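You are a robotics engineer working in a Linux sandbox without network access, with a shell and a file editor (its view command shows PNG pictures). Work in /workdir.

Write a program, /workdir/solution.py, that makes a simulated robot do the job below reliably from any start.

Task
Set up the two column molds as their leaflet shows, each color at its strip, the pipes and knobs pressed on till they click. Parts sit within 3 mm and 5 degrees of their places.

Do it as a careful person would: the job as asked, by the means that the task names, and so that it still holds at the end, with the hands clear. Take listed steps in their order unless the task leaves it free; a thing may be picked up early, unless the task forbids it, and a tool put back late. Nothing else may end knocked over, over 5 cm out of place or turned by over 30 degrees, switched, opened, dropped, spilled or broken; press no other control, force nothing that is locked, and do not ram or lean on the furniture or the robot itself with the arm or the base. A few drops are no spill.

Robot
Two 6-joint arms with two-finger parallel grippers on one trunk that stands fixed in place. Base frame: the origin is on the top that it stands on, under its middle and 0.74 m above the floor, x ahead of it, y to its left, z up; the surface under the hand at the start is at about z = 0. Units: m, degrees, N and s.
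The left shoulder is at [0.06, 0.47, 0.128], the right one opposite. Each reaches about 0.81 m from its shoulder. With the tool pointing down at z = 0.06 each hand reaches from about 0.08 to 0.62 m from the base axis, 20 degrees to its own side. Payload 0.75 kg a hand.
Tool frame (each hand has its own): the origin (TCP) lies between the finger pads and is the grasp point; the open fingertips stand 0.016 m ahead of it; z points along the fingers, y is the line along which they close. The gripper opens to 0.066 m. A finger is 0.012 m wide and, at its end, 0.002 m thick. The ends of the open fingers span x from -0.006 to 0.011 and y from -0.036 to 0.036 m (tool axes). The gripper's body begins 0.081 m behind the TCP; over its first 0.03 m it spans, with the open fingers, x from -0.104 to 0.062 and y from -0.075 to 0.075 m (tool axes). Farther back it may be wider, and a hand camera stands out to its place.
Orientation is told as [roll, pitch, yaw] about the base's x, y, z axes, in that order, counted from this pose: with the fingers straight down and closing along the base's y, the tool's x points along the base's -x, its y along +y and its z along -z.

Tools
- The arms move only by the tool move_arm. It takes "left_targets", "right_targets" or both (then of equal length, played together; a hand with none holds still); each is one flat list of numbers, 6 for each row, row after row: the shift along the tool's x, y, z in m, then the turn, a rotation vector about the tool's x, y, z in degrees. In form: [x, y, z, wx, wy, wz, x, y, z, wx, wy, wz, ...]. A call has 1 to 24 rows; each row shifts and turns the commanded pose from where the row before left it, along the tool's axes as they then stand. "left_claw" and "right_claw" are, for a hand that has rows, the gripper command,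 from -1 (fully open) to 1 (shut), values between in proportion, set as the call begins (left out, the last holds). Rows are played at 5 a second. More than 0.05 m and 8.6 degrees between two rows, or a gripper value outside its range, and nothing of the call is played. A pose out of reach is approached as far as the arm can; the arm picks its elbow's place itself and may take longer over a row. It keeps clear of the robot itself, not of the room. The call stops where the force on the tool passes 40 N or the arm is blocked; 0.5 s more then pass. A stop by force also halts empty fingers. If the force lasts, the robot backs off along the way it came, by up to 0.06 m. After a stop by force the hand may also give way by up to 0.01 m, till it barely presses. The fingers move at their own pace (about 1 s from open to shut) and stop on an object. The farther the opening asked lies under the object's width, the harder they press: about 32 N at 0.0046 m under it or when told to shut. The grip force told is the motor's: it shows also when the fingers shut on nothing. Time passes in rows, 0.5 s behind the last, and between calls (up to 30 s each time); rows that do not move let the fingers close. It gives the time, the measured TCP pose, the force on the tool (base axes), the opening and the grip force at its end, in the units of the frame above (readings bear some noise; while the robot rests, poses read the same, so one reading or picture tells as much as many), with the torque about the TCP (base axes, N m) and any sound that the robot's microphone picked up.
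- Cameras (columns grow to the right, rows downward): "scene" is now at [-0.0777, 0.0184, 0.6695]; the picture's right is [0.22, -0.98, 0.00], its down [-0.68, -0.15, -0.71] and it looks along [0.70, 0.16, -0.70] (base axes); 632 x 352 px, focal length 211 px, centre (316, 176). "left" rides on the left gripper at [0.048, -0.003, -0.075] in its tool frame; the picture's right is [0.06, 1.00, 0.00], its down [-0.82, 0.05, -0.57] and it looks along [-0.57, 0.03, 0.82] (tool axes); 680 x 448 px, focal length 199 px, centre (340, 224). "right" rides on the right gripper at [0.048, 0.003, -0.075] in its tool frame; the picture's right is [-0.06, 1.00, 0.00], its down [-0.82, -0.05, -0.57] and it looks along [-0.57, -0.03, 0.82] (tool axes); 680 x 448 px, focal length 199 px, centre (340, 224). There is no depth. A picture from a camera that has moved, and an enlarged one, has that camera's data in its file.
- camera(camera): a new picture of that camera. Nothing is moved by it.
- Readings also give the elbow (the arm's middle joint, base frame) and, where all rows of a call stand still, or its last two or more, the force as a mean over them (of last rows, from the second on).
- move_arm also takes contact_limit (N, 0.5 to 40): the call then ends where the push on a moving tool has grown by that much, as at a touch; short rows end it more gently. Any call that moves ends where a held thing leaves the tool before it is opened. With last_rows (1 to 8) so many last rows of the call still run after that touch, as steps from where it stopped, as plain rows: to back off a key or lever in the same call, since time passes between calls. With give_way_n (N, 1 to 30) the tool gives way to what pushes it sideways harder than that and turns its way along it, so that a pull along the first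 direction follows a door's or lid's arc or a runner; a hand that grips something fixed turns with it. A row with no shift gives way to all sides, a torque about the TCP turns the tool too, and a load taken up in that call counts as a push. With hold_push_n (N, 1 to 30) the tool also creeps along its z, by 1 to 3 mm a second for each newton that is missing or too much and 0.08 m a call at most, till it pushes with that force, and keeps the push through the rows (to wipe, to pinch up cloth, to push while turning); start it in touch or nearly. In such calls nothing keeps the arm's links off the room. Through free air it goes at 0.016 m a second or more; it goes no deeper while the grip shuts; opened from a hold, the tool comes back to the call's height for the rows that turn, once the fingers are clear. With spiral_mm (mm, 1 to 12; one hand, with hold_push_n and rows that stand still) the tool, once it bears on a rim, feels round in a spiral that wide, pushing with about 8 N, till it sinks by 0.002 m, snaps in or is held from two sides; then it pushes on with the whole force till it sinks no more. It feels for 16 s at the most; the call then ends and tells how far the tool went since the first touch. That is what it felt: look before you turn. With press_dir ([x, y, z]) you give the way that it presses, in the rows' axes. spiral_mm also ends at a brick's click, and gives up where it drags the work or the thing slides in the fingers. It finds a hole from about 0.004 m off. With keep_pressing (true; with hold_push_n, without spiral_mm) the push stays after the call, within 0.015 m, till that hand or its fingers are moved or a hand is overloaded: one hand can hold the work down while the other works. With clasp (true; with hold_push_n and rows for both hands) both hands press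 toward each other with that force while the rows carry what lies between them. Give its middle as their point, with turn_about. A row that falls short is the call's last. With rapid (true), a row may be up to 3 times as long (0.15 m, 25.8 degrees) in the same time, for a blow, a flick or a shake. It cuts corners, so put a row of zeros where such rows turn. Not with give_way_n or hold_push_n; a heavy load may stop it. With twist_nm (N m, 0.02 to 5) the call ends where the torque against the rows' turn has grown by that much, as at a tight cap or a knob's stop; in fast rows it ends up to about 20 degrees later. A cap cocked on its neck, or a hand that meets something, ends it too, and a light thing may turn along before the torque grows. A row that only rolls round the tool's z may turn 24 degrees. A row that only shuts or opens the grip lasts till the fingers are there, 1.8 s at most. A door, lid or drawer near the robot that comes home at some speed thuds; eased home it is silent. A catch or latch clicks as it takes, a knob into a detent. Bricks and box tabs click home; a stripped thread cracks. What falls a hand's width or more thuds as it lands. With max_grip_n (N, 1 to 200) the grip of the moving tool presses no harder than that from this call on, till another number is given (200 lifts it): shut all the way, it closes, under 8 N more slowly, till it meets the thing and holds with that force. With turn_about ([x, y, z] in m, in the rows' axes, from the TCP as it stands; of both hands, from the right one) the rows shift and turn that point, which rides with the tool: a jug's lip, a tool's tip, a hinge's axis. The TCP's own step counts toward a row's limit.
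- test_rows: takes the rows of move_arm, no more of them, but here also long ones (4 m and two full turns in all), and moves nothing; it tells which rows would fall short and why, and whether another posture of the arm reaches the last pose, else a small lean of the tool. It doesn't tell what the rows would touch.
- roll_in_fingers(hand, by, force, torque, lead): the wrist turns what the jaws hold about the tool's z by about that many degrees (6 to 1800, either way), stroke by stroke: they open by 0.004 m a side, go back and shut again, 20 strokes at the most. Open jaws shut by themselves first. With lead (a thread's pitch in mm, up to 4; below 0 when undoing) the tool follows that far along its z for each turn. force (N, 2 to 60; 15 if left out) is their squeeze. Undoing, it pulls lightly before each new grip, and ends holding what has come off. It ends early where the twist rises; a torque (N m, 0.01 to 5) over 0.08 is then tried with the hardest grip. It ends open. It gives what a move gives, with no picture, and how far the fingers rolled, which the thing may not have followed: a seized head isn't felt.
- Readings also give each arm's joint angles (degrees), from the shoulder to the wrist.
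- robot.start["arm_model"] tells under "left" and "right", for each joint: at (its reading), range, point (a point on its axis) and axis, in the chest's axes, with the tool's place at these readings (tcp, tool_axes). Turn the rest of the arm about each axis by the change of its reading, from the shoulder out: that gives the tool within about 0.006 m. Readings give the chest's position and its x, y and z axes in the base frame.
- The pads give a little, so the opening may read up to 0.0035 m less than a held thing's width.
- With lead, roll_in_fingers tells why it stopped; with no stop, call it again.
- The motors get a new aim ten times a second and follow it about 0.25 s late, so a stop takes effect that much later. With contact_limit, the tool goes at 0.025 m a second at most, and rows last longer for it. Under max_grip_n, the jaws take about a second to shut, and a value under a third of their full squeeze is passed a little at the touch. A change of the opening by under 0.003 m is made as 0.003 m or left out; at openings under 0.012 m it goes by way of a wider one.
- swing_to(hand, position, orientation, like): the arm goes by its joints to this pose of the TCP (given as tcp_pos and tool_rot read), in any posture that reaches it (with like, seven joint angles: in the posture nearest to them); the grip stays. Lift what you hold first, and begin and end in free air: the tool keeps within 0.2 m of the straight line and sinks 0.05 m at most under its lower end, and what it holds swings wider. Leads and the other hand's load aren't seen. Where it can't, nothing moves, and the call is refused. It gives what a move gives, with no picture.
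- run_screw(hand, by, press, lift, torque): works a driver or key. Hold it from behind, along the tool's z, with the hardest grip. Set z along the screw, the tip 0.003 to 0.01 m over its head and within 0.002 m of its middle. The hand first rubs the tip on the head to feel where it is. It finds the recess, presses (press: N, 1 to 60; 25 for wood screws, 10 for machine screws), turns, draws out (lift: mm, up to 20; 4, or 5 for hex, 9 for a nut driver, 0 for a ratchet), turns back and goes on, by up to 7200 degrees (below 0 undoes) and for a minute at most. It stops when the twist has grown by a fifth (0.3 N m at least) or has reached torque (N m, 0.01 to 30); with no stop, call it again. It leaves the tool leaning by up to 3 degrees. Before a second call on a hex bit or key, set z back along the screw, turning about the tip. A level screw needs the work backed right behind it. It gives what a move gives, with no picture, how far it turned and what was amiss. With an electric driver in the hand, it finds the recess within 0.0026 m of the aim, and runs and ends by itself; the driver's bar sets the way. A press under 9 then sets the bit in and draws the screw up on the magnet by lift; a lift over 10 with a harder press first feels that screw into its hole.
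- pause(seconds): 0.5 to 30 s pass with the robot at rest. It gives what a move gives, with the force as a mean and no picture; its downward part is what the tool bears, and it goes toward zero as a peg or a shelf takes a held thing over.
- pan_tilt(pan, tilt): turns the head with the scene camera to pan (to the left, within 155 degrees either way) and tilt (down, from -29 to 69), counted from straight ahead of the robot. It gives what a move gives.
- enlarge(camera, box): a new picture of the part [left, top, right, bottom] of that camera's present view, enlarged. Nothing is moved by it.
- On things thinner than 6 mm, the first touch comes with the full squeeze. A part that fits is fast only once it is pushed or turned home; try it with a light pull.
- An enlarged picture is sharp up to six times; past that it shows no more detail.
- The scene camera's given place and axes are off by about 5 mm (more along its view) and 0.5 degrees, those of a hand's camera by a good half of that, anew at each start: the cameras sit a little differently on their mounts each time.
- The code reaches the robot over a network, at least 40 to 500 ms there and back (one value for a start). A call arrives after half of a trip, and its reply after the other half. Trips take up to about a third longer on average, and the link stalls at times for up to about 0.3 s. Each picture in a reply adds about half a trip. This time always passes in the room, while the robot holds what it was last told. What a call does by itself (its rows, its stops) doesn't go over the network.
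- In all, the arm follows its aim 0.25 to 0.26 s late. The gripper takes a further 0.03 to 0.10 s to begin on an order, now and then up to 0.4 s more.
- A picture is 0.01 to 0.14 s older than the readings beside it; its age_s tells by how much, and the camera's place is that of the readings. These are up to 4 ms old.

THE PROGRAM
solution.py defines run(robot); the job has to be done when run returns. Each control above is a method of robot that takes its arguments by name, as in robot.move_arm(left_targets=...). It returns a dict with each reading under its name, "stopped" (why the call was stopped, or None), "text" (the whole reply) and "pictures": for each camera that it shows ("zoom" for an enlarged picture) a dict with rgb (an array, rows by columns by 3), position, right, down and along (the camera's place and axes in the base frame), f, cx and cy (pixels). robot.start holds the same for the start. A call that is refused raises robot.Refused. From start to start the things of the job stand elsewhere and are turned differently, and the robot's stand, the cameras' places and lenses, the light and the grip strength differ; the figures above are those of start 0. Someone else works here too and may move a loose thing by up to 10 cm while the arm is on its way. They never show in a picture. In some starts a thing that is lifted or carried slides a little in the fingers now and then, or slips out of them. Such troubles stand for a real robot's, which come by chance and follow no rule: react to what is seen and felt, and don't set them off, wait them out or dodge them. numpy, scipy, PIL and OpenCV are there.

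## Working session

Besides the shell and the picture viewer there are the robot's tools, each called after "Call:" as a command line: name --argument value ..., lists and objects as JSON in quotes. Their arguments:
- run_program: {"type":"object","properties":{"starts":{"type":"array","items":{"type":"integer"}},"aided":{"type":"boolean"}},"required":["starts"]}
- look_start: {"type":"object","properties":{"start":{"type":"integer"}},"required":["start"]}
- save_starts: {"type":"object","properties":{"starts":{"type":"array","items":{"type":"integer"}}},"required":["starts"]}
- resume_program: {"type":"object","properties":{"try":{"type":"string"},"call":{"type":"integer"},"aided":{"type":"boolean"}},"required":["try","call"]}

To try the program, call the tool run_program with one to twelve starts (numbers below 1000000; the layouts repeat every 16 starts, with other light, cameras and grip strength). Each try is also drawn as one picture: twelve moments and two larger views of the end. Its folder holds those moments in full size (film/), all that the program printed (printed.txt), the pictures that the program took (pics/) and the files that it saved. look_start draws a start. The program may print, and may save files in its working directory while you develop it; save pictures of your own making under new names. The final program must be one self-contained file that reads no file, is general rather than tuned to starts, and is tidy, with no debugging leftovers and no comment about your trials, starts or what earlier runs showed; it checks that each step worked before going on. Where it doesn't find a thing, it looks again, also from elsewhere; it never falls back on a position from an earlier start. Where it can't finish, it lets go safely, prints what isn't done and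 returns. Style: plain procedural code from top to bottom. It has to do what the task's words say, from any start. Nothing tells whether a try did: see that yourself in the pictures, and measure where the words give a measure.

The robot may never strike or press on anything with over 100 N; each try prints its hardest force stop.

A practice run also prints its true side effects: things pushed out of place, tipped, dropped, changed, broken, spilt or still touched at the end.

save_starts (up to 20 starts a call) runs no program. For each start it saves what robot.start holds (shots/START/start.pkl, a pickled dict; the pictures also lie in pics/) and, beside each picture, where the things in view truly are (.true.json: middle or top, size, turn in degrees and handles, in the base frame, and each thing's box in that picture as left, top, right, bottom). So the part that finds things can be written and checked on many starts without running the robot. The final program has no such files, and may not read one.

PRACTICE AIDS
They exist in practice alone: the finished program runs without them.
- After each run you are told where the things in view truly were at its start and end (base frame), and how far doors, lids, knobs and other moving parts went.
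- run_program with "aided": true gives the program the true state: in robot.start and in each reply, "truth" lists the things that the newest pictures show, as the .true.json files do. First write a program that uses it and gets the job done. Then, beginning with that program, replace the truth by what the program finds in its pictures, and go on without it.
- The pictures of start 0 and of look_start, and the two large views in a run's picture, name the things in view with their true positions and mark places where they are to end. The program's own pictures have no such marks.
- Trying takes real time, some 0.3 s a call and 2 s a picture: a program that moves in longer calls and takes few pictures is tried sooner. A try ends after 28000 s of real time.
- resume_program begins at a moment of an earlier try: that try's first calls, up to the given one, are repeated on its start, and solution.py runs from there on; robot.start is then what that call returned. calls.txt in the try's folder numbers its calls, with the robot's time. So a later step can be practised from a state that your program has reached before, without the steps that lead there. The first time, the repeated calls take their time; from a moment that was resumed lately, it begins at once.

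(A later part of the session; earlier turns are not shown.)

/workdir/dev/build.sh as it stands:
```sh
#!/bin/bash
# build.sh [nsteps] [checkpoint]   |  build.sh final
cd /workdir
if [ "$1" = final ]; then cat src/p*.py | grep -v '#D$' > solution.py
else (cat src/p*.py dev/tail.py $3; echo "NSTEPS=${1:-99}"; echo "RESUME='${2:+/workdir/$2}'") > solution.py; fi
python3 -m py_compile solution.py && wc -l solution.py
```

```bash
cd /workdir && cat src/p7*.py src/p8*.py; cat dev/tail.py; cat dev/sum.sh; dev/build.sh
```

```text
# ---------------------------------------------------------------- fine motion


def glide(arm, goal, pace=0.012, touching=False, **options):
    """Moves the tool along a straight line to the pose goal; with a contact limit, as far as that lets it."""
    start = tool_pose(arm)
    way = twist_between(start, goal)
    count = int(length(way[3:]) / pace) + 1
    q = joints_for(arm, np.array([nudged(start, way * (i + 1) / count) for i in range(count)]))
    if np.isnan(q).any():
        raise Trouble("a pose is out of reach")
    arrived = drive(arm, [aim_for(arm, now, last) for now, last in zip(q, [arm.q, *q])], pace + 0.004, touching, **options)
    note("  glide", twist_between(tool_pose(arm), goal)[:3] / DEG, twist_between(tool_pose(arm), goal)[3:] * 1000)  #D
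    if not arrived and not options:
        raise Trouble("the hand met something")


def steer(arm, offset, goal, gap, tolerance, turn_tolerance=3 * DEG):
    """Brings the frame that rides at offset on the tool to gap above goal.

    It is lined up so that lowering the shoulder alone, which disturbs the other joints least, lands it on goal.
    Returns the sideways miss of that landing.
    """
    weights = 1 / np.array([1.2 * DEG, 1.2 * DEG, turn_tolerance / 2, 0.0002, 0.0002, 0.0002])
    reluctance = np.diag(1 / (np.array([3, 100, 0.6, 0.8, 1, 2]) * DEG))
    for attempt in range(12):
        T = tool_pose(arm) @ offset
        J, error = jacobian(arm, arm.q, T[:3, 3]), twist_between(T, goal)
        left = error - J[:, 1] * error[5] / J[5, 1]
        miss, height = length(left[3:5]), -error[5]
        note("  steer", left[:3] / DEG, left[3:5] * 1000, height * 1000)  #D
        level = length(left[:2]) < 1.3 * DEG * (1 + attempt / 5) and abs(left[2]) < turn_tolerance
        if (miss < tolerance * (1 + attempt / 5) and level and abs(height - gap) < 0.0025) or attempt == 11:
            return miss
        step = np.linalg.lstsq(np.vstack([J * weights[:, None], reluctance]), np.r_[error * weights, np.zeros(6)], rcond=None)[0]
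        step[1] += gap / J[5, 1]
        step[1] *= abs(step[1] * J[5, 1]) > 0.002
        step *= np.abs(step) > 0.04 * DEG
        drive(arm, [np.where(step, aim_for(arm, arm.q + 0.85 * step), arm.aim)], pace=0.006)


def lower_shoulder(arm, offset, height):
    """Lowers the frame at offset towards this height by the shoulder alone. Returns where it got to."""
    T = tool_pose(arm) @ offset
    q = arm.q + np.eye(6)[1] * (height - T[2, 3]) / jacobian(arm, arm.q, T[:3, 3])[5, 1]
    drive(arm, [np.where(np.arange(6) == 1, aim_for(arm, q), arm.aim)], pace=0.003, touching=True)
    return (tool_pose(arm) @ offset)[2, 3]


def press(arm, offset, goal, force):
    """Pushes the frame at offset straight down with about this force, in line with goal. Returns its height."""
    T = tool_pose(arm) @ offset
    q = joints_for(arm, shifted(goal, UP * (T[2, 3] - goal[2, 3])) @ inverse(offset))
    q = arm.q if np.isnan(q).any() else q
    torque, (sag, play) = -force * jacobian(arm, arm.q, T[:3, 3])[5], lag_at(arm, q)
    drive(arm, [q + sag + torque / STIFFNESS + play * np.clip(torque, -1, 1)], pace=0.004, touching=True)
    note("  press", force, twist_between(goal, tool_pose(arm) @ offset)[:3] / DEG, twist_between(goal, tool_pose(arm) @ offset)[3:] * 1000, arm.force, world.clicked)  #D
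    return (tool_pose(arm) @ offset)[2, 3]


def back_off(arm):
    """Draws the fingers away from what is between them, or lifts what they hold clear, as far as the arm reaches."""
    tool, distance = tool_pose(arm), HOVER
    if arm.held is not None:
        while distance < 0.14 and distance_to(carry(tool, load_of(arm)) + distance * UP, known_bodies()).min() < 0.008:
            distance += 0.02
    for share in (1, 0.85, 0.7, 0.4):
        goal = shifted(tool, share * distance * way_out(tool))
        if not np.isnan(joints_for(arm, goal)).any():
            return glide(arm, goal, 0.008)


# ---------------------------------------------------------------- picking up


def look_at_loose(arm, part, reach):
    """Refits a loose part in the hand's picture. Tells whether it was there.

    From the head, a fallen part may have been mistaken for its flipped self, so that is tried as well.
    """
    before, others, fits = part.T, known_bodies(part), []
    view = hand_view(arm, points_of(part), reach + 0.01)
    doubtful = part.fell and part.kind in ("cup", "bar", "knob") and reach > 0.01
    for part.T in [before, flipped(part)] if doubtful else [before]:
        fit_on_table(view, part, others, reach, 3 * DEG, give=0.002)
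        note("look", part.kind, twist_between(before, part.T)[:3] / DEG, twist_between(before, part.T)[3:] * 1000, part.support, part.shown)  #D
        keep("look" + "f" * int(part.T[:3, 2] @ before[:3, 2] < 0), view, [part], others)  #D
        if part.shown >= 20 and part.support > HOLDS[part.kind].support - 0.05 * len(part.refuted):
            fits.append(((part.support - 0.6) * part.shown, part.T))
    part.T = max(fits, key=lambda entry: entry[0])[1] if fits else before
    if part.T[:3, 2] @ before[:3, 2] < 0:
        part.colouring = 0
        raise Trouble("it lies the other way round")
    return bool(fits)


def confirm(arm, part, reach):
    if not look_at_loose(arm, part, reach):
        part.T, part.refuted = None, part.refuted + [part.T]
        raise Trouble("it was not where it had been seen")


def look_in_hand(arm, view=None):
    """Measures how the held part sits between the fingers, where it may have slid or swung."""
    part, tool, before = arm.held, tool_pose(arm), arm.in_hand
    part.T = tool @ before
    view = view or hand_view(arm, points_of(part), 0.015)
    pinch = pose([PINCH_X, 0, arm.hold.depth])
    swings, x, z = (grid.ravel() for grid in np.meshgrid(np.arange(-12, 12.1, 1.5) * DEG, *[np.linspace(-0.009, 0.009, 19)] * 2))
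    poses = tool @ pinch @ pose(np.c_[x, 0 * x, z], spin(1, swings)) @ inverse(pinch) @ before
    fits, others = [], known_bodies()
    for bonus, part.T in ((0.05, part.T), (0, poses[edge_scores(view, part, poses, others).argmax()])):
        fit([view], [part], [loose(part, np.array([1, 3, 2]) * DEG, 0.002, tool[:3, :3])], others, sigmas=(2.5, 1.5, 1, 1))
        fits.append((part.support + bonus, part.T))
    part.support, part.T = max([*fits, (0.55, tool @ before)], key=lambda entry: entry[0])
    arm.in_hand = inverse(tool) @ part.T
    note("in hand", part.kind, twist_between(before, arm.in_hand)[:3] / DEG, twist_between(before, arm.in_hand)[3:] * 1000, [f[0] for f in fits], part.shown, arm.opening)  #D
    keep("hand", view, [part])  #D


def pick_up(part, plan):
    """Takes a part by the planned grasp, guided by the hand's camera, and lifts it."""
    arm, hold = plan.arm, plan.hold

    def grasp(gap):
        return shifted(part.T @ plan.grasp, gap * way_out(part.T @ plan.grasp))

    set_grip(arm, plan.opening)
    travel(arm, joints_for(arm, grasp(HOVER)))
    confirm(arm, part, 0.014)
    glide(arm, grasp(0.028))
    confirm(arm, part, 0.005)
    steer(arm, pose(), grasp(0.022), 0.002, 0.0015, 1.5 * DEG)
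    glide(arm, grasp(0.005), 0.006)
    look_at_loose(arm, part, 0.004)
    steer(arm, pose(), grasp(0), 0, 0.0012, 1.5 * DEG)
    arm.hold, arm.in_hand = hold, inverse(tool_pose(arm)) @ part.T
    set_grip(arm, 0, hold.force)
    note("gripped", arm.opening, twist_between(inverse(plan.grasp), arm.in_hand)[:3] / DEG, twist_between(inverse(plan.grasp), arm.in_hand)[3:] * 1000)  #D
    if not holds(arm):
        set_grip(arm, plan.opening)
        part.colouring = np.inf
        raise Trouble("the fingers missed it")
    arm.in_hand[1, 3] -= carry(arm.in_hand @ plan.grasp, [PINCH_X, 0, hold.depth])[1]
    arm.held, arm.tries, arm.taken_at = part, 0, tool_pose(arm)
    part.origin, part.delivered, part.refuted = part.T, False, []
    back_off(arm)
    look_in_hand(arm)


# ---------------------------------------------------------------- setting down


def stage(arm, goal, lift, slant=0.0):
    """Carries the held part to lift above goal, turned as suits the arm. Returns that turn, in the part's frame.

    A slant about the pinch lets one edge dip into a hole first, which then guides the rest like a funnel.
    That edge should face the shoulder, towards which the hand drifts as it sinks.
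    """
    part, hold = arm.held, arm.hold
    pinch = pose(R=spin(2, np.arctan2(-arm.in_hand[1, 0], arm.in_hand[1, 1])))
    slants = [pinch @ pose(R=spin(1, angle)) @ inverse(pinch) for angle in {slant, -slant}]
    turns = np.concatenate([turns_about_axis(part.kind) @ T for T in slants])
    tools = goal @ turns @ inverse(arm.in_hand)
    costs = pose_costs(arm, shifted(tools, 0.004 * UP), hold.width + 2 * hold.spare, new_body(part.kind, goal), lift - 0.004)
    costs += 20 * (goal @ turns)[:, :2, 2] @ unit(goal[:2, 3] - arm.shoulder[:2]) * bool(slant)
    if not np.isfinite(costs.min()):
        raise Trouble("it can't be set down as it is held")
    travel(arm, joints_for(arm, shifted(tools[costs.argmin()], lift * UP)))
    return turns[costs.argmin()]


def release(arm):
    """Takes the strain off and opens the fingers."""
    part, hold = arm.held, arm.hold
    drive(arm, [aim_for(arm, arm.q)], pace=0.004, touching=True)
    part.T, part.colouring, arm.held = tool_pose(arm) @ arm.in_hand, np.inf, None
    set_grip(arm, hold.width + 2 * hold.spare, hold.force)


def set_down(arm, goal):
    """Sets the held part on the table."""
    part = arm.held
    goal = goal @ stage(arm, goal, HOVER)
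    look_in_hand(arm)
    glide(arm, shifted(goal, 0.008 * UP) @ inverse(arm.in_hand))
    steer(arm, arm.in_hand, goal, 0.005, 0.004)
    lower_shoulder(arm, arm.in_hand, goal[2, 3] - 0.004)
    release(arm)
    part.T, part.fell = goal, part.fell and lean(goal) > 60 * DEG
    back_off(arm)


def put_back(arm):
    """Returns the hand to where it took its part, lowers that till it rests, and opens the fingers."""
    travel(arm, joints_for(arm, shifted(arm.taken_at, HOVER * way_out(arm.taken_at))))
    look_in_hand(arm)
    resting = arm.held.origin @ inverse(arm.in_hand)
    let_go(arm, arm.taken_at if np.isnan(joints_for(arm, resting)).any() else resting)


def let_go(arm, goal):
    glide(arm, shifted(goal, 0.02 * UP))
    glide(arm, shifted(goal, -0.003 * UP), 0.004, touching=True, contact_limit=15)
    release(arm)
    back_off(arm)


def part_for(kind, colour):
    """The part of this kind that is placed at the strip of this colour."""
    return next(part for part in world.parts if part.placed and part.kind == kind and part.seat == colour)


def nominal_pose(kind, colour):
    return world.stand.T @ pose([0, world.seats.get(colour, 0), SEATS[kind].height])


def entry_pose(kind, colour):
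    """The pose in which a part is about to enter its place, from where the parts below it truly are."""
    T = nominal_pose(kind, colour)
    if kind == "cup":
        return shifted(T, RECESS_DEPTH * UP)
    if kind == "bar":
        tips = [carry(part_for("screen", seat).T, ROD_LENGTH * UP) for seat in sorted(world.seats, key=world.seats.get)]
        along = tips[1] - tips[0]
        return pose(np.mean(tips, 0) - LUG_HEIGHT * UP, spin(2, np.arctan2(-along[0], along[1])))
    below = part_for(SEATS[kind].onto, colour)
    return pose(carry(below.T, surface(below.kind)[:, 2].max() * UP), T[:3, :3])


def staging_height(kind, colour):
    return entry_pose(kind, colour)[2, 3] - SEATS[kind].height + SEATS[kind].staging


def locate_rod(screen, view):
    """Finds where a screen's rod stands in its pipe, if the view shows its tip from above."""
    nominal, others, eye = nominal_pose("screen", screen.seat), known_bodies(screen), view.T[:3, 3]
    tip = carry(screen.T, ring(ROD_RADIUS, ROD_LENGTH, 1)[:, :3])
    if unit(eye - tip[0])[2] < 0.7 or hidden(tip, eye, blockers(view, others)).any() or not in_frame(view, project(view, tip)).all():
        return
    shifts = level_grid(0.003, 0.00027)
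    screen.T = shifted(nominal, shifts[(edge_scores(view, screen, shifted(nominal, shifts), others) - length(shifts) / 0.002).argmax()])
    fit([view], [screen], [loose(screen, 1e-5, [0.0005, 0.0005, 1e-5])], others, sigmas=(1.5, 1, 1))
    note("rod", screen.seat, (screen.T[:3, 3] - nominal[:3, 3]) * 1000, screen.shown, screen.support)  #D
    keep("rod", view, [screen], others)  #D


def look_at_work(arm, newcomer=None):
    """Measures the hand camera's pose, the placed parts and the held part in one picture."""
    built = [part for part in world.parts if part.placed]
    for part in built:
        if part.kind in ("cup", "pipe"):
            part.T = nominal_pose(part.kind, part.seat)
    if arm.held is not None:
        arm.held.T = tool_pose(arm) @ arm.in_hand
    view = hand_view(arm, points_of(world.stand, *built, *filter(None, [arm.held])))
    slack = [(part, 4 if part is newcomer else 1) for part in built if part.kind != "screen"]
    if not sight_stand(arm, view, parts=[(part, [1e-3, 1e-3, 0.004 * k], [0.0004 * k, 0.0004 * k, 0.0001]) for part, k in slack]):
        raise Trouble("the stand was not where it had been seen")
    if arm.held is not None:
        look_in_hand(arm, view)
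        view.riders[1] = (arm.held, inverse(arm.lens) @ arm.in_hand)
    for part in built:
        if part.kind == "screen":
            locate_rod(part, view)


def enter(arm, colour, turn):
    """Lines the held part up over its place and lowers it until it has entered. Returns its pose at the entry.

    If it keeps landing on the rim, it is aimed farther and farther round the measured place.
    """
    kind = arm.held.kind
    gap = 0.005 + CUP_RADIUS * lean(turn)
    for attempt in range(10):
        look_at_work(arm)
        glide(arm, shifted(entry_pose(kind, colour) @ turn, (gap + 0.004) * UP) @ inverse(arm.in_hand), 0.006)
        look_at_work(arm)
        entry = shifted(entry_pose(kind, colour) @ turn, spin(2, 2.4 * attempt) @ [0.0006 * max(attempt - 1, 0) ** 0.5, 0, 0])
        steer(arm, arm.in_hand, entry, gap + 0.001, 0.0006, (0.4 if kind == "bar" else 5) * DEG)
        if any(lower_shoulder(arm, arm.in_hand, entry[2, 3] - stroke) < entry[2, 3] - 0.003 for stroke in (0.005, 0.008)):
            look_in_hand(arm)
            note("entry", kind, attempt, twist_between(entry, arm.held.T)[:3] / DEG, twist_between(entry, arm.held.T)[3:] * 1000, arm.force)  #D
            if arm.held.T[2, 3] < entry[2, 3] - 0.002 and lean(arm.held.T) < lean(entry) + 3 * DEG:
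                return entry
        note("no entry", kind, attempt, twist_between(entry, tool_pose(arm) @ arm.in_hand)[3:] * 1000, arm.force)  #D
        lower_shoulder(arm, arm.in_hand, entry[2, 3] + gap + 0.01)
    raise Trouble("it doesn't go in")


def press_home(arm, final):
    """Presses the held part down, harder and harder, till it clicks."""
    for attempt in range(3):
        for force in PRESS_FORCES:
            if world.clicked:
                return
            if press(arm, arm.in_hand, final, force) < final[2, 3] - 0.005:
                break
        if world.clicked:
            return
        drive(arm, [aim_for(arm, arm.q)], pace=0.004, touching=True)
        look_at_work(arm)
    raise Trouble("it doesn't click")


def install(arm, colour):
    """Puts the held part into its place, lets go and checks that it sits there."""
    part, seat = arm.held, SEATS[arm.held.kind]
    home = nominal_pose(part.kind, colour)
    arm.tries, world.clicked = arm.tries + 1, False
    turn = stage(arm, home, staging_height(part.kind, colour), seat.slant)
    part.delivered, part.seat = True, colour
    world.turn = turn; checkpoint("in", part.kind + str(colour))  #D
    entry = enter(arm, colour, turn)
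    final = shifted(entry, UP * (home[2, 3] - entry[2, 3]))
    if entry[2, 3] - final[2, 3] > 0.015:
        glide(arm, shifted(final, 0.005 * UP) @ inverse(arm.in_hand), 0.004, touching=True)
    if part.kind == "screen":
        final = home @ turn
        steer(arm, arm.in_hand, final, 0.004, 0.0006)
    for stroke in (0.001, 0.004):
        if lower_shoulder(arm, arm.in_hand, final[2, 3] - stroke) < final[2, 3] + 0.0015:
            break
    note("lowered", twist_between(final, tool_pose(arm) @ arm.in_hand)[3:] * 1000, arm.force)  #D
    if seat.clicks:
        press_home(arm, final)
    release(arm)
    let_go_at = part.T
    part.T, part.placed, part.support = final if part.kind in ("bar", "knob") else home, True, 0.0
    back_off(arm)
    look_at_work(arm, part)
    note("placed", part.kind, colour, twist_between(home, part.T)[3:] * 1000, lean(part.T) / DEG, part.support)  #D
    if not seat.clicks and not sits_in_place(part):
        part.T, part.placed = let_go_at, False
        raise Trouble("it doesn't sit in its place")


# ---------------------------------------------------------------- the job


def begin(robot):
    """Sets up what is known and lifts both hands aside."""
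    vars(world).clear()
    vars(world).update(robot=robot, clicked=False, random=np.random.default_rng(0), part=None, setbacks=0, seats={},
                       head_error=pose(), head_direction=None, stand=new_body("stand", None))
    world.cameras = {name: new_view(picture, None) for name, picture in robot.start["pictures"].items()}
    world.arms = {side: new_arm(side, robot.start) for side in ("right", "left")}
    world.parts = [new_body(kind, None, colour) for kind, colour in PARTS]
    for arm in world.arms.values():
        measure_lens(arm, robot.start["pictures"][arm.side])
        drive(arm, [arm.aim - np.eye(6)[1] * 12 * DEG, aim_for(arm, PARKED)])


def is_done(kind, colour):
    return any(part.placed and part.kind == kind and part.seat == colour for part in world.parts)


def advance(kind, colour):
    """Brings a part to its place, or else to where it can be taken there from."""
    choices = [part for part in world.parts if part.kind == kind and not part.placed and part.colour in (colour, "grey", "tan")]
    survey(choices)
    if is_done(kind, colour):
        return
    for arm in world.arms.values():
        if arm.held is not None:
            return install(arm, colour) if arm.tries == 1 else put_back(arm)
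    goal, lift = nominal_pose(kind, colour), staging_height(kind, colour)
    for world.part in sorted((part for part in choices if part.T is not None), key=lambda part: length(part.T[:3, 3] - goal[:3, 3])):
        plan = plan_move(kind, world.part.T, goal, lift) or plan_relay(world.part, goal, lift)
        if plan:
            break
    else:
        world.part.T = None
        raise Trouble("it can't be reached")
    note("plan", kind, colour, plan.arm.side, np.arctan2(plan.grasp[2, 0], -plan.grasp[2, 2]) / DEG, plan.cost, plan.goal is goal)  #D
    learn_arm(plan.arm)
    pick_up(world.part, plan)
    return install(plan.arm, colour) if plan.goal is goal else set_down(plan.arm, plan.goal)


def succeeds(action, *arguments):
    """Runs an action and tells whether it went without trouble."""
    try:
        action(*arguments)
    except (Trouble, world.robot.Refused) as trouble:
        print(f"Trouble: {trouble}")
        note("TROUBLE", trouble)  #D
        return False
    return True


def run(robot):
    begin(robot)
    for kind, colour in STEPS:
        checkpoint(kind, colour)  #D
        world.setbacks = 0
        for _ in range(ATTEMPTS):
            if not is_done(kind, colour) and not succeeds(advance, kind, colour):
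                world.setbacks += 1
                for arm in world.arms.values():
                    if not is_parked(arm):
                        succeeds(back_off, arm)
        if not is_done(kind, colour):
            break
    for arm in world.arms.values():
        if arm.held is not None and not succeeds(put_back, arm) and arm.held is not None:
            tool = tool_pose(arm)
            succeeds(let_go, arm, shifted(tool, -carry(tool, load_of(arm))[:, 2].min() * UP))
        succeeds(park, arm)
    missing = [" ".join(filter(None, (colour, kind))) for kind, colour in STEPS if not is_done(kind, colour)]
    print("Not done: " + ", ".join(missing) if missing else "Both molds are set up.")


# ======== development only
import pickle as _pk, os as _os, time as _time, traceback as _tb, copy as _copy
_D = Record(n=0, calls=0, t0=_time.time(), clock=0, log=open('log.txt', 'a') if __name__ != 'sol' else None)
def _fmt(a):
    if isinstance(a, (float, np.floating)): return '%.2f' % a if abs(a) >= 0.7 or a == 0 else '%.3f' % a
    if isinstance(a, np.ndarray): return '[' + ' '.join(('%.1f' if np.abs(a).max() > 0.9 else '%.2f' if np.abs(a).max() > 0.6 else '%.3f') % x for x in a.ravel()) + ']'
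    if isinstance(a, (list, tuple)): return '(' + ' '.join(map(_fmt, a)) + ')'
    return str(a)
def note(*a):
    _D.log.write('%d ' % _D.calls + ' '.join(map(_fmt, a)) + '\n'); _D.log.flush()
def heard(reply):
    _D.clock = reply.get('clock')
    if reply['stopped']: note('STOPPED', reply['stopped'])
    for l in reply['text'].split('\n'):
        if any(w in l.lower() for w in ('click', 'thud', 'sound', 'heard', 'crack')): note('HEARD', l[:200])
def trace(arm, before, aimed, aim, touching, stopped):
    import json, sys
    with open('drive.jsonl', 'a') as f:
        f.write(json.dumps(dict(call=_D.calls, by=sys._getframe(2).f_code.co_name, side=arm.side, touching=bool(touching), stopped=bool(stopped), opening=arm.opening,
            held=arm.held and arm.held.kind, force=list(arm.force), clock=_D.clock,
            **{k: [round(float(x), 3) for x in v / DEG] for k, v in dict(before=before, aimed=aimed, aim=aim, q=arm.q, sag=arm.sag, play=arm.play).items()})) + '\n')
def keep(tag, v, bodies, others=()):
    _os.makedirs('v', exist_ok=True)
    B = lambda b: {k: x for k, x in vars(b).items() if k != 'views'}
    d = dict(tag=tag, jpg=cv2.imencode('.png', v.rgb)[1], T=v.T, f=v.f, centre=v.centre, riders=[(B(b), T) for b, T in v.riders], bodies=[B(b) for b in bodies],
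             others=[B(b) for b in others], parts=[B(b) for b in world.parts], stand=B(world.stand), truth=getattr(_D, 'truth', None),
             arms={k: dict(q=a.q, lens=a.lens, in_hand=getattr(a, 'in_hand', None), tool=tool_pose(a)) for k, a in world.arms.items()})
    _pk.dump(d, open('v/%04d_%s.pkl' % (_D.calls, tag), 'wb'))
class _Robot:
    def __init__(s, r): s.r = r; s.start = r.start; s.Refused = r.Refused
    def __getattr__(s, k):
        f = getattr(s.r, k)
        def g(*a, **kw):
            _D.calls += 1; r = f(*a, **kw)
            if r.get('truth'): _D.truth = r['truth']
            return r
        return g
def checkpoint(*a):
    note('==== STEP', a, 'clock', _D.clock, 'real', int(_time.time() - _D.t0))
    d = {k: v for k, v in vars(world).items() if k != 'robot'}
    d['cameras'] = {k: Record(f=v.f, centre=v.centre, size=v.size) for k, v in d['cameras'].items()}
    _pk.dump((d, _D.calls, a), open('cp_%s_%s.pkl' % a, 'wb'))
_run = run
def run(robot):
    global begin, STEPS
    robot = _Robot(robot)
    if RESUME:
        d, _D.calls, a = _pk.load(open(RESUME, 'rb'))
        if 'experiment' in globals():
            vars(world).update(d, robot=robot)
            try: experiment(robot)
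            except Exception as e: note('EXC', _tb.format_exc()[-900:]); print('EXC', repr(e))
            return
        STEPS = STEPS[STEPS.index(a):]
        def begin(robot): vars(world).update(d, robot=robot)
    STEPS = STEPS[:NSTEPS]
    try: _run(robot)
    except Exception as e:
        note('EXC', _tb.format_exc()[-900:]); print('EXC', repr(e))
    note('END clock', _D.clock, 'real', int(_time.time() - _D.t0))
#!/bin/bash
# sum.sh RUN : one-line-per-event summary
for d in /workdir/runs/$1*; do echo "--- $(basename $d) $(tail -1 $d/log.txt) | $(tail -1 $d/printed.txt | cut -c1-100)"
 awk '/==== STEP/ && !/\(in /{st=$4" "$5} /TROUBLE|EXC|STOPPED|HEARD/ && !/heard: snap/{print "   ",st,substr($0,1,170)} /no entry/{n[st]++} / plan .*False/{r=r" "st} END{s="";for(k in n)s=s" "k":"n[k]; if(s!=""||r!="")print "    misses"s" relays"r}' $d/log.txt; done
1820 solution.py
```

Call:
run_program --starts '[11,4,31,26,17,23,22,21]' --aided true

```text
start 11: the program ran to its end; ended at 524 s after 425 calls; force stops 0; side effects: none; picture: runs/028_start11/film.png
truly, at the start (base frame, m): pipe end cup middle [0.42, 0.271, 0.012], turned -66.0 degrees; pink flower screen middle [0.232, 0.253, 0.071], turned -67.0 degrees; pipe end cup middle [0.294, -0.076, 0.012], turned 158.0 degrees; blue star screen middle [0.182, -0.017, 0.071], turned 44.0 degrees; wooden guide bar middle [0.467, 0.074, 0.008], turned -73.0 degrees; clear mold pipe middle [0.525, 0.372, 0.025], turned 148.0 degrees; pink pull knob middle [0.267, 0.099, 0.01], turned -85.0 degrees; clear mold pipe middle [0.442, -0.076, 0.025], turned 160.0 degrees; blue pull knob middle [0.223, 0.129, 0.01], turned 130.0 degrees; heart block middle [0.375, -0.2, 0.014], turned -93.0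 degrees; letter n block middle [0.305, -0.2, 0.014], turned -94.0 degrees; column mold stand middle [0.365, 0.1, 0.011], turned -90.0 degrees; letter o block middle [0.375, -0.255, 0.014], turned -87.0 degrees; letter p block middle [0.305, -0.255, 0.014], turned -85.0 degrees; column mold leaflet middle [0.63, 0.079, 0.133], turned -89.0 degrees; red clamp nut middle [0.27, -0.35, 0.007], turned 0.0 degrees
truly, at the end (base frame, m): pipe end cup middle [0.364, 0.147, 0.024], turned -72.0 degrees; pink flower screen middle [0.364, 0.147, 0.089], turned -70.0 degrees; pipe end cup middle [0.366, 0.054, 0.024], turned 172.0 degrees; blue star screen middle [0.366, 0.055, 0.089], turned 96.0 degrees; wooden guide bar middle [0.365, 0.1, 0.121], turned 90.0 degrees; clear mold pipe middle [0.364, 0.147, 0.068], turned 33.0 degrees; pink pull knob middle [0.364, 0.147, 0.158], turned 32.0 degrees; clear mold pipe middle [0.366, 0.054, 0.068], turned 32.0 degrees; blue pull knob middle [0.366, 0.055, 0.158], turned 83.0 degrees; embosser bed middle [0.365, -0.39, 0.022], turned -90.0 degrees; clamp frame middle [0.47, -0.39, 0.005], turned -90.0 degrees; red clamp nut middle [0.27, -0.43, 0.007], turned 0.0 degrees; embosser leaflet middle [0.629, -0.39, 0.133], turned -90.0 degrees; red clamp nut middle [0.27, -0.35, 0.007], turned 0.0 degrees; letter o block middle [0.375, -0.255, 0.014], turned -87.0 degrees; letter p block middle [0.305, -0.255, 0.014], turned -85.0 degrees
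Trouble: it can't be set down as it is held
Trouble: it can't be set down as it is held
Both molds are set up.

start 4: the program ran to its end; ended at 702 s after 558 calls; force stops 0; side effects: none; picture: runs/028_start4/film.png
truly, at the start (base frame, m): pipe end cup middle [0.484, 0.176, 0.012], turned 180.0 degrees; pink flower screen middle [0.332, 0.253, 0.071], turned -62.0 degrees; pipe end cup middle [0.268, -0.061, 0.012], turned 151.0 degrees; blue star screen middle [0.375, -0.042, 0.071], turned 117.0 degrees; wooden guide bar middle [0.47, 0.052, 0.008], turned -105.0 degrees; clear mold pipe middle [0.467, 0.288, 0.025], turned 155.0 degrees; pink pull knob middle [0.276, 0.108, 0.01], turned 78.0 degrees; clear mold pipe middle [0.466, -0.182, 0.025], turned -98.0 degrees; blue pull knob middle [0.194, 0.119, 0.01], turned -136.0 degrees; heart block middle [0.375, -0.2, 0.014], turned -93.0 degrees; letter n block middle [0.305, -0.2, 0.014], turned -94.0 degrees; column mold stand middle [0.365, 0.1, 0.011], turned -90.0 degrees; letter o block middle [0.375, -0.255, 0.014], turned -87.0 degrees; letter p block middle [0.305, -0.255, 0.014], turned -85.0 degrees; column mold leaflet middle [0.629, 0.1, 0.133], turned -90.0 degrees; red clamp nut middle [0.27, -0.35, 0.007], turned 0.0 degrees
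truly, at the end (base frame, m): pipe end cup middle [0.365, 0.147, 0.024], turned -151.0 degrees; pink flower screen middle [0.365, 0.147, 0.089], turned -75.0 degrees; pipe end cup middle [0.364, 0.053, 0.024], turned -177.0 degrees; blue star screen middle [0.364, 0.053, 0.089], turned -170.0 degrees; wooden guide bar middle [0.365, 0.1, 0.121], turned -90.0 degrees; clear mold pipe middle [0.364, 0.053, 0.068], turned 46.0 degrees; pink pull knob middle [0.365, 0.147, 0.158], turned -134.0 degrees; clear mold pipe middle [0.365, 0.147, 0.068], turned -153.0 degrees; blue pull knob middle [0.364, 0.053, 0.158], turned -107.0 degrees; embosser bed middle [0.365, -0.39, 0.022], turned -90.0 degrees; red clamp nut middle [0.27, -0.43, 0.007], turned 0.0 degrees; clamp frame middle [0.47, -0.39, 0.005], turned -90.0 degrees; embosser leaflet middle [0.629, -0.39, 0.133], turned -90.0 degrees; red clamp nut middle [0.27, -0.35, 0.007], turned 0.0 degrees; letter o block middle [0.375, -0.255, 0.014], turned -87.0 degrees; letter p block middle [0.305, -0.255, 0.014], turned -85.0 degrees
Trouble: it was not where it had been seen
Trouble: it slipped out of the fingers
Trouble: it doesn't go in
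Both molds are set up.

start 31: the program ran to its end; ended at 578 s after 380 calls; force stops 0; side effects: none; picture: runs/028_start31/film.png
truly, at the start (base frame, m): pipe end cup middle [0.183, 0.178, 0.012], turned -68.0 degrees; pink flower screen middle [0.453, 0.369, 0.071], turned 54.0 degrees; pipe end cup middle [0.194, 0.087, 0.012], turned -92.0 degrees; blue star screen middle [0.262, 0.066, 0.071], turned -83.0 degrees; wooden guide bar middle [0.25, 0.346, 0.008], turned 157.0 degrees; clear mold pipe middle [0.43, 0.262, 0.025], turned 27.0 degrees; pink pull knob middle [0.291, 0.159, 0.01], turned -93.0 degrees; clear mold pipe middle [0.418, -0.142, 0.025], turned 172.0 degrees; blue pull knob middle [0.229, -0.031, 0.01], turned -176.0 degrees; embosser bed middle [0.365, -0.39, 0.022], turned -90.0 degrees; clamp frame middle [0.47, -0.39, 0.005], turned -90.0 degrees; red clamp nut middle [0.27, -0.43, 0.007], turned 0.0 degrees; red clamp nut middle [0.27, -0.35, 0.007], turned 0.0 degrees; embosser leaflet middle [0.629, -0.39, 0.133], turned -90.0 degrees; letter o block middle [0.375, -0.255, 0.014], turned -87.0 degrees; letter p block middle [0.305, -0.255, 0.014], turned -85.0 degrees
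truly, at the end (base frame, m): pipe end cup middle [0.366, 0.146, 0.024], turned -38.0 degrees; pink flower screen middle [0.367, 0.146, 0.089], turned 22.0 degrees; pipe end cup middle [0.365, 0.054, 0.024], turned 32.0 degrees; blue star screen middle [0.366, 0.055, 0.089], turned -51.0 degrees; wooden guide bar middle [0.366, 0.1, 0.121], turned 90.0 degrees; clear mold pipe middle [0.365, 0.054, 0.068], turned 16.0 degrees; pink pull knob middle [0.367, 0.146, 0.158], turned -70.0 degrees; clear mold pipe middle [0.366, 0.146, 0.068], turned 18.0 degrees; blue pull knob middle [0.366, 0.055, 0.158], turned -175.0 degrees; embosser bed middle [0.365, -0.39, 0.022], turned -90.0 degrees; embosser leaflet middle [0.629, -0.39, 0.133], turned -90.0 degrees; red clamp nut middle [0.27, -0.43, 0.007], turned 0.0 degrees; clamp frame middle [0.47, -0.39, 0.005], turned -90.0 degrees; red clamp nut middle [0.27, -0.35, 0.007], turned 0.0 degrees; letter o block middle [0.375, -0.255, 0.014], turned -87.0 degrees; letter p block middle [0.305, -0.255, 0.014], turned -85.0 degrees
Trouble: it slipped out of the fingers
Both molds are set up.

start 26: the program ran to its end; ended at 710 s after 394 calls; force stops 0; side effects: none; picture: runs/028_start26/film.png
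truly, at the start (base frame, m): pipe end cup middle [0.144, 0.187, 0.012], turned -7.0 degrees; pink flower screen middle [0.344, 0.246, 0.071], turned 22.0 degrees; pipe end cup middle [0.111, -0.055, 0.012], turned -112.0 degrees; blue star screen middle [0.299, -0.053, 0.071], turned 68.0 degrees; wooden guide bar middle [0.49, 0.095, 0.008], turned -96.0 degrees; clear mold pipe middle [0.457, 0.331, 0.025], turned -140.0 degrees; pink pull knob middle [0.266, 0.123, 0.01], turned 58.0 degrees; clear mold pipe middle [0.455, -0.124, 0.025], turned -159.0 degrees; blue pull knob middle [0.233, -0.017, 0.01], turned -69.0 degrees; heart block middle [0.375, -0.2, 0.014], turned -93.0 degrees; letter n block middle [0.305, -0.2, 0.014], turned -94.0 degrees; column mold stand middle [0.365, 0.1, 0.011], turned -90.0 degrees; letter o block middle [0.375, -0.255, 0.014], turned -87.0 degrees; letter p block middle [0.305, -0.255, 0.014], turned -85.0 degrees; column mold leaflet middle [0.629, 0.1, 0.133], turned -90.0 degrees; red clamp nut middle [0.27, -0.35, 0.007], turned 0.0 degrees
truly, at the end (base frame, m): pipe end cup middle [0.364, 0.054, 0.024], turned 22.0 degrees; pink flower screen middle [0.365, 0.146, 0.089], turned 24.0 degrees; pipe end cup middle [0.366, 0.145, 0.024], turned -90.0 degrees; blue star screen middle [0.364, 0.054, 0.089], turned 105.0 degrees; wooden guide bar middle [0.392, 0.264, 0.011], turned 154.0 degrees; clear mold pipe middle [0.364, 0.054, 0.068], turned 45.0 degrees; pink pull knob middle [0.266, 0.123, 0.01], turned 58.0 degrees; clear mold pipe middle [0.366, 0.145, 0.068], turned 41.0 degrees; blue pull knob middle [0.233, -0.017, 0.01], turned -69.0 degrees; embosser bed middle [0.365, -0.39, 0.022], turned -90.0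 degrees; red clamp nut middle [0.27, -0.43, 0.007], turned 0.0 degrees; clamp frame middle [0.47, -0.39, 0.005], turned -90.0 degrees; embosser leaflet middle [0.629, -0.39, 0.133], turned -90.0 degrees; red clamp nut middle [0.27, -0.35, 0.007], turned 0.0 degrees; letter o block middle [0.375, -0.255, 0.014], turned -87.0 degrees; letter p block middle [0.305, -0.255, 0.014], turned -85.0 degrees
Trouble: it slipped out of the fingers
Trouble: it can't be reached
Trouble: it can't be reached
Trouble: it can't be reached
Trouble: it can't be reached
Trouble: it can't be reached
Trouble: it can't be reached
Trouble: it can't be reached
Trouble: it can't be reached
Not done: bar, blue knob, pink knob

start 17: the program ran to its end; ended at 446 s after 331 calls; force stops 0; side effects: none; picture: runs/028_start17/film.png
truly, at the start (base frame, m): pipe end cup middle [0.479, 0.298, 0.012], turned -164.0 degrees; pink flower screen middle [0.375, 0.285, 0.071], turned 75.0 degrees; pipe end cup middle [0.144, -0.029, 0.012], turned 69.0 degrees; blue star screen middle [0.245, -0.068, 0.071], turned -174.0 degrees; wooden guide bar middle [0.413, 0.232, 0.008], turned 179.0 degrees; clear mold pipe middle [0.476, 0.158, 0.025], turned 135.0 degrees; pink pull knob middle [0.264, 0.114, 0.01], turned 93.0 degrees; clear mold pipe middle [0.366, -0.117, 0.025], turned -59.0 degrees; blue pull knob middle [0.269, 0.173, 0.01], turned 60.0 degrees; column mold stand middle [0.365, 0.1, 0.011], turned -90.0 degrees; letter n block middle [0.305, -0.2, 0.014], turned -94.0 degrees; heart block middle [0.375, -0.2, 0.014], turned -93.0 degrees; letter p block middle [0.305, -0.255, 0.014], turned -85.0 degrees; letter o block middle [0.375, -0.255, 0.014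], turned -87.0 degrees; column mold leaflet middle [0.629, 0.1, 0.133], turned -90.0 degrees; red clamp nut middle [0.27, -0.35, 0.007], turned 0.0 degrees
truly, at the end (base frame, m): pipe end cup middle [0.365, 0.145, 0.024], turned 119.0 degrees; pink flower screen middle [0.366, 0.145, 0.089], turned 57.0 degrees; pipe end cup middle [0.365, 0.054, 0.024], turned 84.0 degrees; blue star screen middle [0.364, 0.054, 0.089], turned -128.0 degrees; wooden guide bar middle [0.366, 0.099, 0.121], turned -91.0 degrees; clear mold pipe middle [0.365, 0.054, 0.068], turned 29.0 degrees; pink pull knob middle [0.366, 0.145, 0.158], turned -154.0 degrees; clear mold pipe middle [0.365, 0.145, 0.068], turned 12.0 degrees; blue pull knob middle [0.364, 0.054, 0.158], turned -121.0 degrees; embosser bed middle [0.365, -0.39, 0.022], turned -90.0 degrees; red clamp nut middle [0.27, -0.43, 0.007], turned 0.0 degrees; clamp frame middle [0.47, -0.39, 0.005], turned -90.0 degrees; embosser leaflet middle [0.629, -0.39, 0.133], turned -90.0 degrees; red clamp nut middle [0.27, -0.35, 0.007], turned 0.0 degrees; letter o block middle [0.375, -0.255, 0.014], turned -87.0 degrees; letter p block middle [0.305, -0.255, 0.014], turned -85.0 degrees
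Both molds are set up.

start 23: the program ran to its end; ended at 595 s after 403 calls; force stops 0; side effects: none; picture: runs/028_start23/film.png
truly, at the start (base frame, m): pipe end cup middle [0.269, 0.26, 0.012], turned 95.0 degrees; pink flower screen middle [0.359, 0.281, 0.071], turned -129.0 degrees; pipe end cup middle [0.251, -0.058, 0.012], turned 6.0 degrees; blue star screen middle [0.405, -0.144, 0.071], turned 113.0 degrees; wooden guide bar middle [0.197, 0.097, 0.008], turned 104.0 degrees; clear mold pipe middle [0.472, 0.367, 0.025], turned -180.0 degrees; pink pull knob middle [0.123, 0.154, 0.01], turned -94.0 degrees; clear mold pipe middle [0.456, -0.034, 0.025], turned 35.0 degrees; blue pull knob middle [0.26, 0.099, 0.01], turned -67.0 degrees; column mold stand middle [0.365, 0.1, 0.011], turned -90.0 degrees; letter n block middle [0.305, -0.2, 0.014], turned -94.0 degrees; heart block middle [0.375, -0.2, 0.014], turned -93.0 degrees; letter p block middle [0.305, -0.255, 0.014], turned -85.0 degrees; letter o block middle [0.375, -0.255, 0.014], turned -87.0 degrees; column mold leaflet middle [0.629, 0.1, 0.133], turned -90.0 degrees; red clamp nut middle [0.27, -0.35, 0.007], turned 0.0 degrees
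truly, at the end (base frame, m): pipe end cup middle [0.365, 0.146, 0.024], turned 81.0 degrees; pink flower screen middle [0.366, 0.146, 0.089], turned -142.0 degrees; pipe end cup middle [0.365, 0.055, 0.024], turned 37.0 degrees; blue star screen middle [0.365, 0.054, 0.089], turned 133.0 degrees; wooden guide bar middle [0.365, 0.1, 0.121], turned 89.0 degrees; clear mold pipe middle [0.365, 0.146, 0.068], turned 17.0 degrees; pink pull knob middle [0.366, 0.146, 0.158], turned -47.0 degrees; clear mold pipe middle [0.365, 0.055, 0.068], turned -125.0 degrees; blue pull knob middle [0.365, 0.054, 0.158], turned -43.0 degrees; embosser bed middle [0.365, -0.39, 0.022], turned -90.0 degrees; red clamp nut middle [0.27, -0.43, 0.007], turned 0.0 degrees; clamp frame middle [0.47, -0.39, 0.005], turned -90.0 degrees; embosser leaflet middle [0.629, -0.39, 0.133], turned -90.0 degrees; red clamp nut middle [0.27, -0.35, 0.007], turned 0.0 degrees; letter o block middle [0.375, -0.255, 0.014], turned -87.0 degrees; letter p block middle [0.305, -0.255, 0.014], turned -85.0 degrees
Trouble: it was not where it had been seen
Both molds are set up.

start 22: the program ran to its end; ended at 758 s after 444 calls; force stops 0; side effects: none; picture: runs/028_start22/film.png
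truly, at the start (base frame, m): pipe end cup middle [0.304, 0.255, 0.012], turned 173.0 degrees; pink flower screen middle [0.165, -0.026, 0.071], turned -154.0 degrees; pipe end cup middle [0.398, 0.242, 0.012], turned -148.0 degrees; blue star screen middle [0.374, -0.053, 0.071], turned 68.0 degrees; wooden guide bar middle [0.456, 0.081, 0.008], turned -81.0 degrees; clear mold pipe middle [0.478, 0.226, 0.025], turned -1.0 degrees; pink pull knob middle [0.212, 0.058, 0.01], turned 138.0 degrees; clear mold pipe middle [0.451, -0.153, 0.025], turned -126.0 degrees; blue pull knob middle [0.258, -0.036, 0.01], turned 59.0 degrees; heart block middle [0.375, -0.2, 0.014], turned -93.0 degrees; letter n block middle [0.305, -0.2, 0.014], turned -94.0 degrees; column mold stand middle [0.365, 0.1, 0.011], turned -90.0 degrees; letter o block middle [0.375, -0.255, 0.014], turned -87.0 degrees; letter p block middle [0.305, -0.255, 0.014], turned -85.0 degrees; column mold leaflet middle [0.629, 0.1, 0.133], turned -90.0 degrees; red clamp nut middle [0.27, -0.35, 0.007], turned 0.0 degrees
truly, at the end (base frame, m): pipe end cup middle [0.364, 0.146, 0.024], turned 173.0 degrees; pink flower screen middle [0.363, 0.146, 0.089], turned -122.0 degrees; pipe end cup middle [0.364, 0.053, 0.024], turned -164.0 degrees; blue star screen middle [0.364, 0.053, 0.089], turned 146.0 degrees; wooden guide bar middle [0.364, 0.099, 0.121], turned -89.0 degrees; clear mold pipe middle [0.364, 0.053, 0.068], turned 38.0 degrees; pink pull knob middle [0.363, 0.146, 0.158], turned 157.0 degrees; clear mold pipe middle [0.364, 0.146, 0.068], turned 44.0 degrees; blue pull knob middle [0.364, 0.053, 0.158], turned 157.0 degrees; embosser bed middle [0.365, -0.39, 0.022], turned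 -90.0 degrees; red clamp nut middle [0.27, -0.43, 0.007], turned 0.0 degrees; clamp frame middle [0.47, -0.39, 0.005], turned -90.0 degrees; embosser leaflet middle [0.629, -0.39, 0.133], turned -90.0 degrees; red clamp nut middle [0.27, -0.35, 0.007], turned 0.0 degrees; letter o block middle [0.375, -0.255, 0.014], turned -87.0 degrees; letter p block middle [0.305, -0.255, 0.014], turned -85.0 degrees
Both molds are set up.

start 21: the program ran to its end; ended at 652 s after 409 calls; force stops 0; side effects: none; picture: runs/028_start21/film.png
truly, at the start (base frame, m): pipe end cup middle [0.335, 0.248, 0.012], turned -157.0 degrees; pink flower screen middle [0.266, 0.149, 0.071], turned -15.0 degrees; pipe end cup middle [0.26, -0.125, 0.012], turned -130.0 degrees; blue star screen middle [0.125, 0.113, 0.071], turned 162.0 degrees; wooden guide bar middle [0.471, 0.107, 0.008], turned 71.0 degrees; clear mold pipe middle [0.46, 0.33, 0.025], turned 178.0 degrees; pink pull knob middle [0.266, 0.068, 0.01], turned -2.0 degrees; clear mold pipe middle [0.377, -0.08, 0.025], turned -8.0 degrees; blue pull knob middle [0.199, -0.034, 0.01], turned 166.0 degrees; column mold stand middle [0.365, 0.1, 0.011], turned -90.0 degrees; heart block middle [0.375, -0.2, 0.014], turned -93.0 degrees; letter n block middle [0.305, -0.2, 0.014], turned -94.0 degrees; letter o block middle [0.375, -0.255, 0.014], turned -87.0 degrees; letter p block middle [0.305, -0.255, 0.014], turned -85.0 degrees; column mold leaflet middle [0.629, 0.1, 0.133], turned -90.0 degrees; red clamp nut middle [0.27, -0.35, 0.007], turned 0.0 degrees
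truly, at the end (base frame, m): pipe end cup middle [0.365, 0.054, 0.024], turned -174.0 degrees; pink flower screen middle [0.367, 0.145, 0.089], turned 3.0 degrees; pipe end cup middle [0.366, 0.145, 0.024], turned 52.0 degrees; blue star screen middle [0.364, 0.053, 0.089], turned -172.0 degrees; wooden guide bar middle [0.366, 0.099, 0.121], turned 89.0 degrees; clear mold pipe middle [0.366, 0.145, 0.068], turned 33.0 degrees; pink pull knob middle [0.367, 0.145, 0.158], turned 101.0 degrees; clear mold pipe middle [0.365, 0.054, 0.068], turned -139.0 degrees; blue pull knob middle [0.364, 0.053, 0.158], turned -118.0 degrees; embosser bed middle [0.365, -0.39, 0.022], turned -90.0 degrees; embosser leaflet middle [0.629, -0.39, 0.133], turned -90.0 degrees; clamp frame middle [0.47, -0.39, 0.005], turned -90.0 degrees; red clamp nut middle [0.27, -0.43, 0.007], turned 0.0 degrees; red clamp nut middle [0.27, -0.35, 0.007], turned 0.0 degrees; letter o block middle [0.375, -0.255, 0.014], turned -87.0 degrees; letter p block middle [0.305, -0.255, 0.014], turned -85.0 degrees
Both molds are set up.
```

```bash
cd /workdir && dev/sum.sh 028; grep -n -A60 'slipped' runs/028_start26/log.txt | cut -c1-200 | head -120
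```

```text
--- 028_start11 425 END clock 523.90 real 506 | Both molds are set up.
    (screen blue) 199 TROUBLE it can't be set down as it is held
    (screen blue) 205 TROUBLE it can't be set down as it is held
    misses (pipe pink):2 (pipe blue):1 relays (bar None)
--- 028_start17 331 END clock 445.90 real 444 | Both molds are set up.
--- 028_start21 409 END clock 652.00 real 590 | Both molds are set up.
    misses (pipe pink):1 (knob pink):2 (pipe blue):1 relays (pipe pink)
--- 028_start22 444 END clock 758.00 real 670 | Both molds are set up.
    misses (screen blue):1 relays (pipe blue) (pipe pink) (bar None)
--- 028_start23 403 END clock 594.70 real 554 | Both molds are set up.
    (knob blue) 341 TROUBLE it was not where it had been seen
    misses (cup blue):1 relays (pipe blue) (pipe pink)
--- 028_start26 394 END clock 633.50 real 639 | Not done: bar, blue knob, pink knob
    (bar None) 344 STOPPED stopped in row 5 (left hand): the held thing left the tool; the commanded pose is now the measured one
    (bar None) 344 TROUBLE it slipped out of the fingers
    (bar None) 352 TROUBLE it can't be reached
    (bar None) 358 TROUBLE it can't be reached
    (bar None) 364 TROUBLE it can't be reached
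    (bar None) 370 TROUBLE it can't be reached
    (bar None) 376 TROUBLE it can't be reached
    (bar None) 382 TROUBLE it can't be reached
    (bar None) 388 TROUBLE it can't be reached
    (bar None) 394 TROUBLE it can't be reached
    misses (screen blue):1 (cup blue):1 relays (pipe blue) (bar None)
--- 028_start31 380 END clock 578.10 real 531 | Both molds are set up.
    (cup blue) 49 STOPPED stopped in row 9 (left hand): the held thing left the tool; the commanded pose is now the measured one
    (cup blue) 49 TROUBLE it slipped out of the fingers
    misses (screen blue):1 (knob blue):2 relays
--- 028_start4 558 END clock 702.40 real 714 | Both molds are set up.
    (cup pink) 70 TROUBLE it was not where it had been seen
    (cup pink) 87 STOPPED stopped in row 9 (left hand): the held thing left the tool; the commanded pose is now the measured one
    (cup pink) 87 TROUBLE it slipped out of the fingers
    (knob pink) 482 TROUBLE it doesn't go in
    misses (knob pink):17 (screen blue):2 relays (bar None)
393:344 TROUBLE it slipped out of the fingers
394-345   glide [-0.349 -0.289 0.090] [-0.5 -0.8 4.3]
395-346   travel 1 [0.205 -0.128 -0.125] [-3.5 1.0 1.2]
396-349 follow [-0.000 -0.000 -0.000 0.000 0.000 -0.000] 0.99
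397-350 search bar tan [0.395 0.273 0.008] 0.003 0.84 0.84 85.07
398-350 search bar tan [0.398 0.275 0.007] 180.00 0.72 0.72 83.88
399-350 search bar tan [0.398 0.275 0.011] 90.00 0.73 0.73 72.35
400-350 search bar tan [0.396 0.271 0.011] 89.99 0.73 0.73 88.04
401-351 search bar tan [0.412 0.265 0.008] 0.006 0.80 0.80 76.27
402-351 search bar tan [0.414 0.267 0.008] 179.99 0.76 0.76 93.26
403-352 search bar tan [0.376 0.282 0.008] 0.001 0.74 0.74 66.64
404-352 search bar tan [0.374 0.282 0.011] 89.99 0.70 0.70 81.03
405-352 search bar tan [0.374 0.286 0.011] 90.00 0.675 0.675 61.73
406-352 TROUBLE it can't be reached
407-355 follow [-0.000 0.000 -0.000 0.000 0.000 -0.000] 0.99
408-356 search bar tan [0.395 0.273 0.008] 0.004 0.76 0.76 70.81
409-356 search bar tan [0.402 0.273 0.008] 179.99 0.83 0.83 114.77
410-356 search bar tan [0.396 0.271 0.011] 90.00 0.72 0.72 83.88
411-356 search bar tan [0.393 0.276 0.011] 90.00 0.685 0.685 63.56
412-357 search bar tan [0.413 0.264 0.008] 0.003 0.75 0.75 67.96
413-357 search bar tan [0.412 0.268 0.008] 180.00 0.72 0.72 83.17
414-358 search bar tan [0.373 0.283 0.008] 0.003 0.679 0.679 54.66
415-358 search bar tan [0.374 0.282 0.011] 89.99 0.74 0.74 90.61
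416-358 search bar tan [0.374 0.286 0.011] 90.00 0.664 0.664 59.33
417-358 TROUBLE it can't be reached
418-361 follow [-0.000 -0.000 -0.000 0.000 0.000 -0.000] 0.98
419-362 search bar tan [0.395 0.273 0.008] 0.006 0.83 0.83 82.69
420-362 search bar tan [0.398 0.275 0.007] 180.00 0.689 0.689 76.75
421-362 search bar tan [0.396 0.271 0.011] 89.99 0.72 0.72 84.47
422-362 search bar tan [0.398 0.273 0.011] 90.00 0.71 0.71 69.38
423-363 search bar tan [0.412 0.265 0.008] 0.003 0.691 0.691 56.08
424-363 search bar tan [0.414 0.267 0.008] 179.99 0.75 0.75 89.70
425-364 search bar tan [0.375 0.282 0.007] 0.003 0.70 0.70 58.85
426-364 search bar tan [0.375 0.282 0.011] 89.99 0.71 0.71 83.42
427-364 search bar tan [0.375 0.285 0.011] 90.00 0.619 0.619 49.14
428-364 TROUBLE it can't be reached
429-367 follow [-0.000 0.000 -0.000 0.000 0.000 -0.000] 0.99
430-368 search bar tan [0.396 0.272 0.008] 0.005 0.82 0.82 81.50
431-368 search bar tan [0.399 0.274 0.008] 179.99 0.85 0.85 118.93
432-368 search bar tan [0.396 0.271 0.011] 90.00 0.71 0.71 83.28
433-368 search bar tan [0.398 0.275 0.011] 90.00 0.673 0.673 60.47
434-369 search bar tan [0.411 0.265 0.008] 0.001 0.78 0.78 73.30
435-369 search bar tan [0.412 0.268 0.008] 179.99 0.77 0.77 95.05
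436-370 search bar tan [0.379 0.281 0.007] 0.006 0.72 0.72 61.85
437-370 search bar tan [0.375 0.281 0.011] 89.99 0.71 0.71 82.82
438-370 search bar tan [0.375 0.286 0.011] 90.00 0.685 0.685 64.13
439-370 TROUBLE it can't be reached
440-373 follow [0.000 -0.000 -0.000 0.000 0.000 -0.000] 0.99
441-374 search bar tan [0.393 0.274 0.007] 0.004 0.74 0.74 66.06
442-374 search bar tan [0.399 0.274 0.008] 179.99 0.79 0.79 104.08
443-374 search bar tan [0.398 0.275 0.011] 90.00 0.74 0.74 74.73
444-374 search bar tan [0.396 0.271 0.011] 89.99 0.71 0.71 82.69
445-375 search bar tan [0.413 0.264 0.008] 0.005 0.75 0.75 67.96
446-375 search bar tan [0.413 0.268 0.008] 180.00 0.72 0.72 82.57
447-376 search bar tan [0.372 0.284 0.008] 0.001 0.72 0.72 61.85
448-376 search bar tan [0.375 0.281 0.011] 89.99 0.73 0.73 88.82
449-376 search bar tan [0.379 0.283 0.011] 90.00 0.684 0.684 63.41
450-376 TROUBLE it can't be reached
451-379 follow [0.000 0.000 -0.000 0.000 0.000 -0.000] 1.00
452-380 search bar tan [0.393 0.274 0.007] 0.007 0.76 0.76 69.62
453-380 search bar tan [0.399 0.274 0.008] 179.99 0.81 0.81 108.83
```

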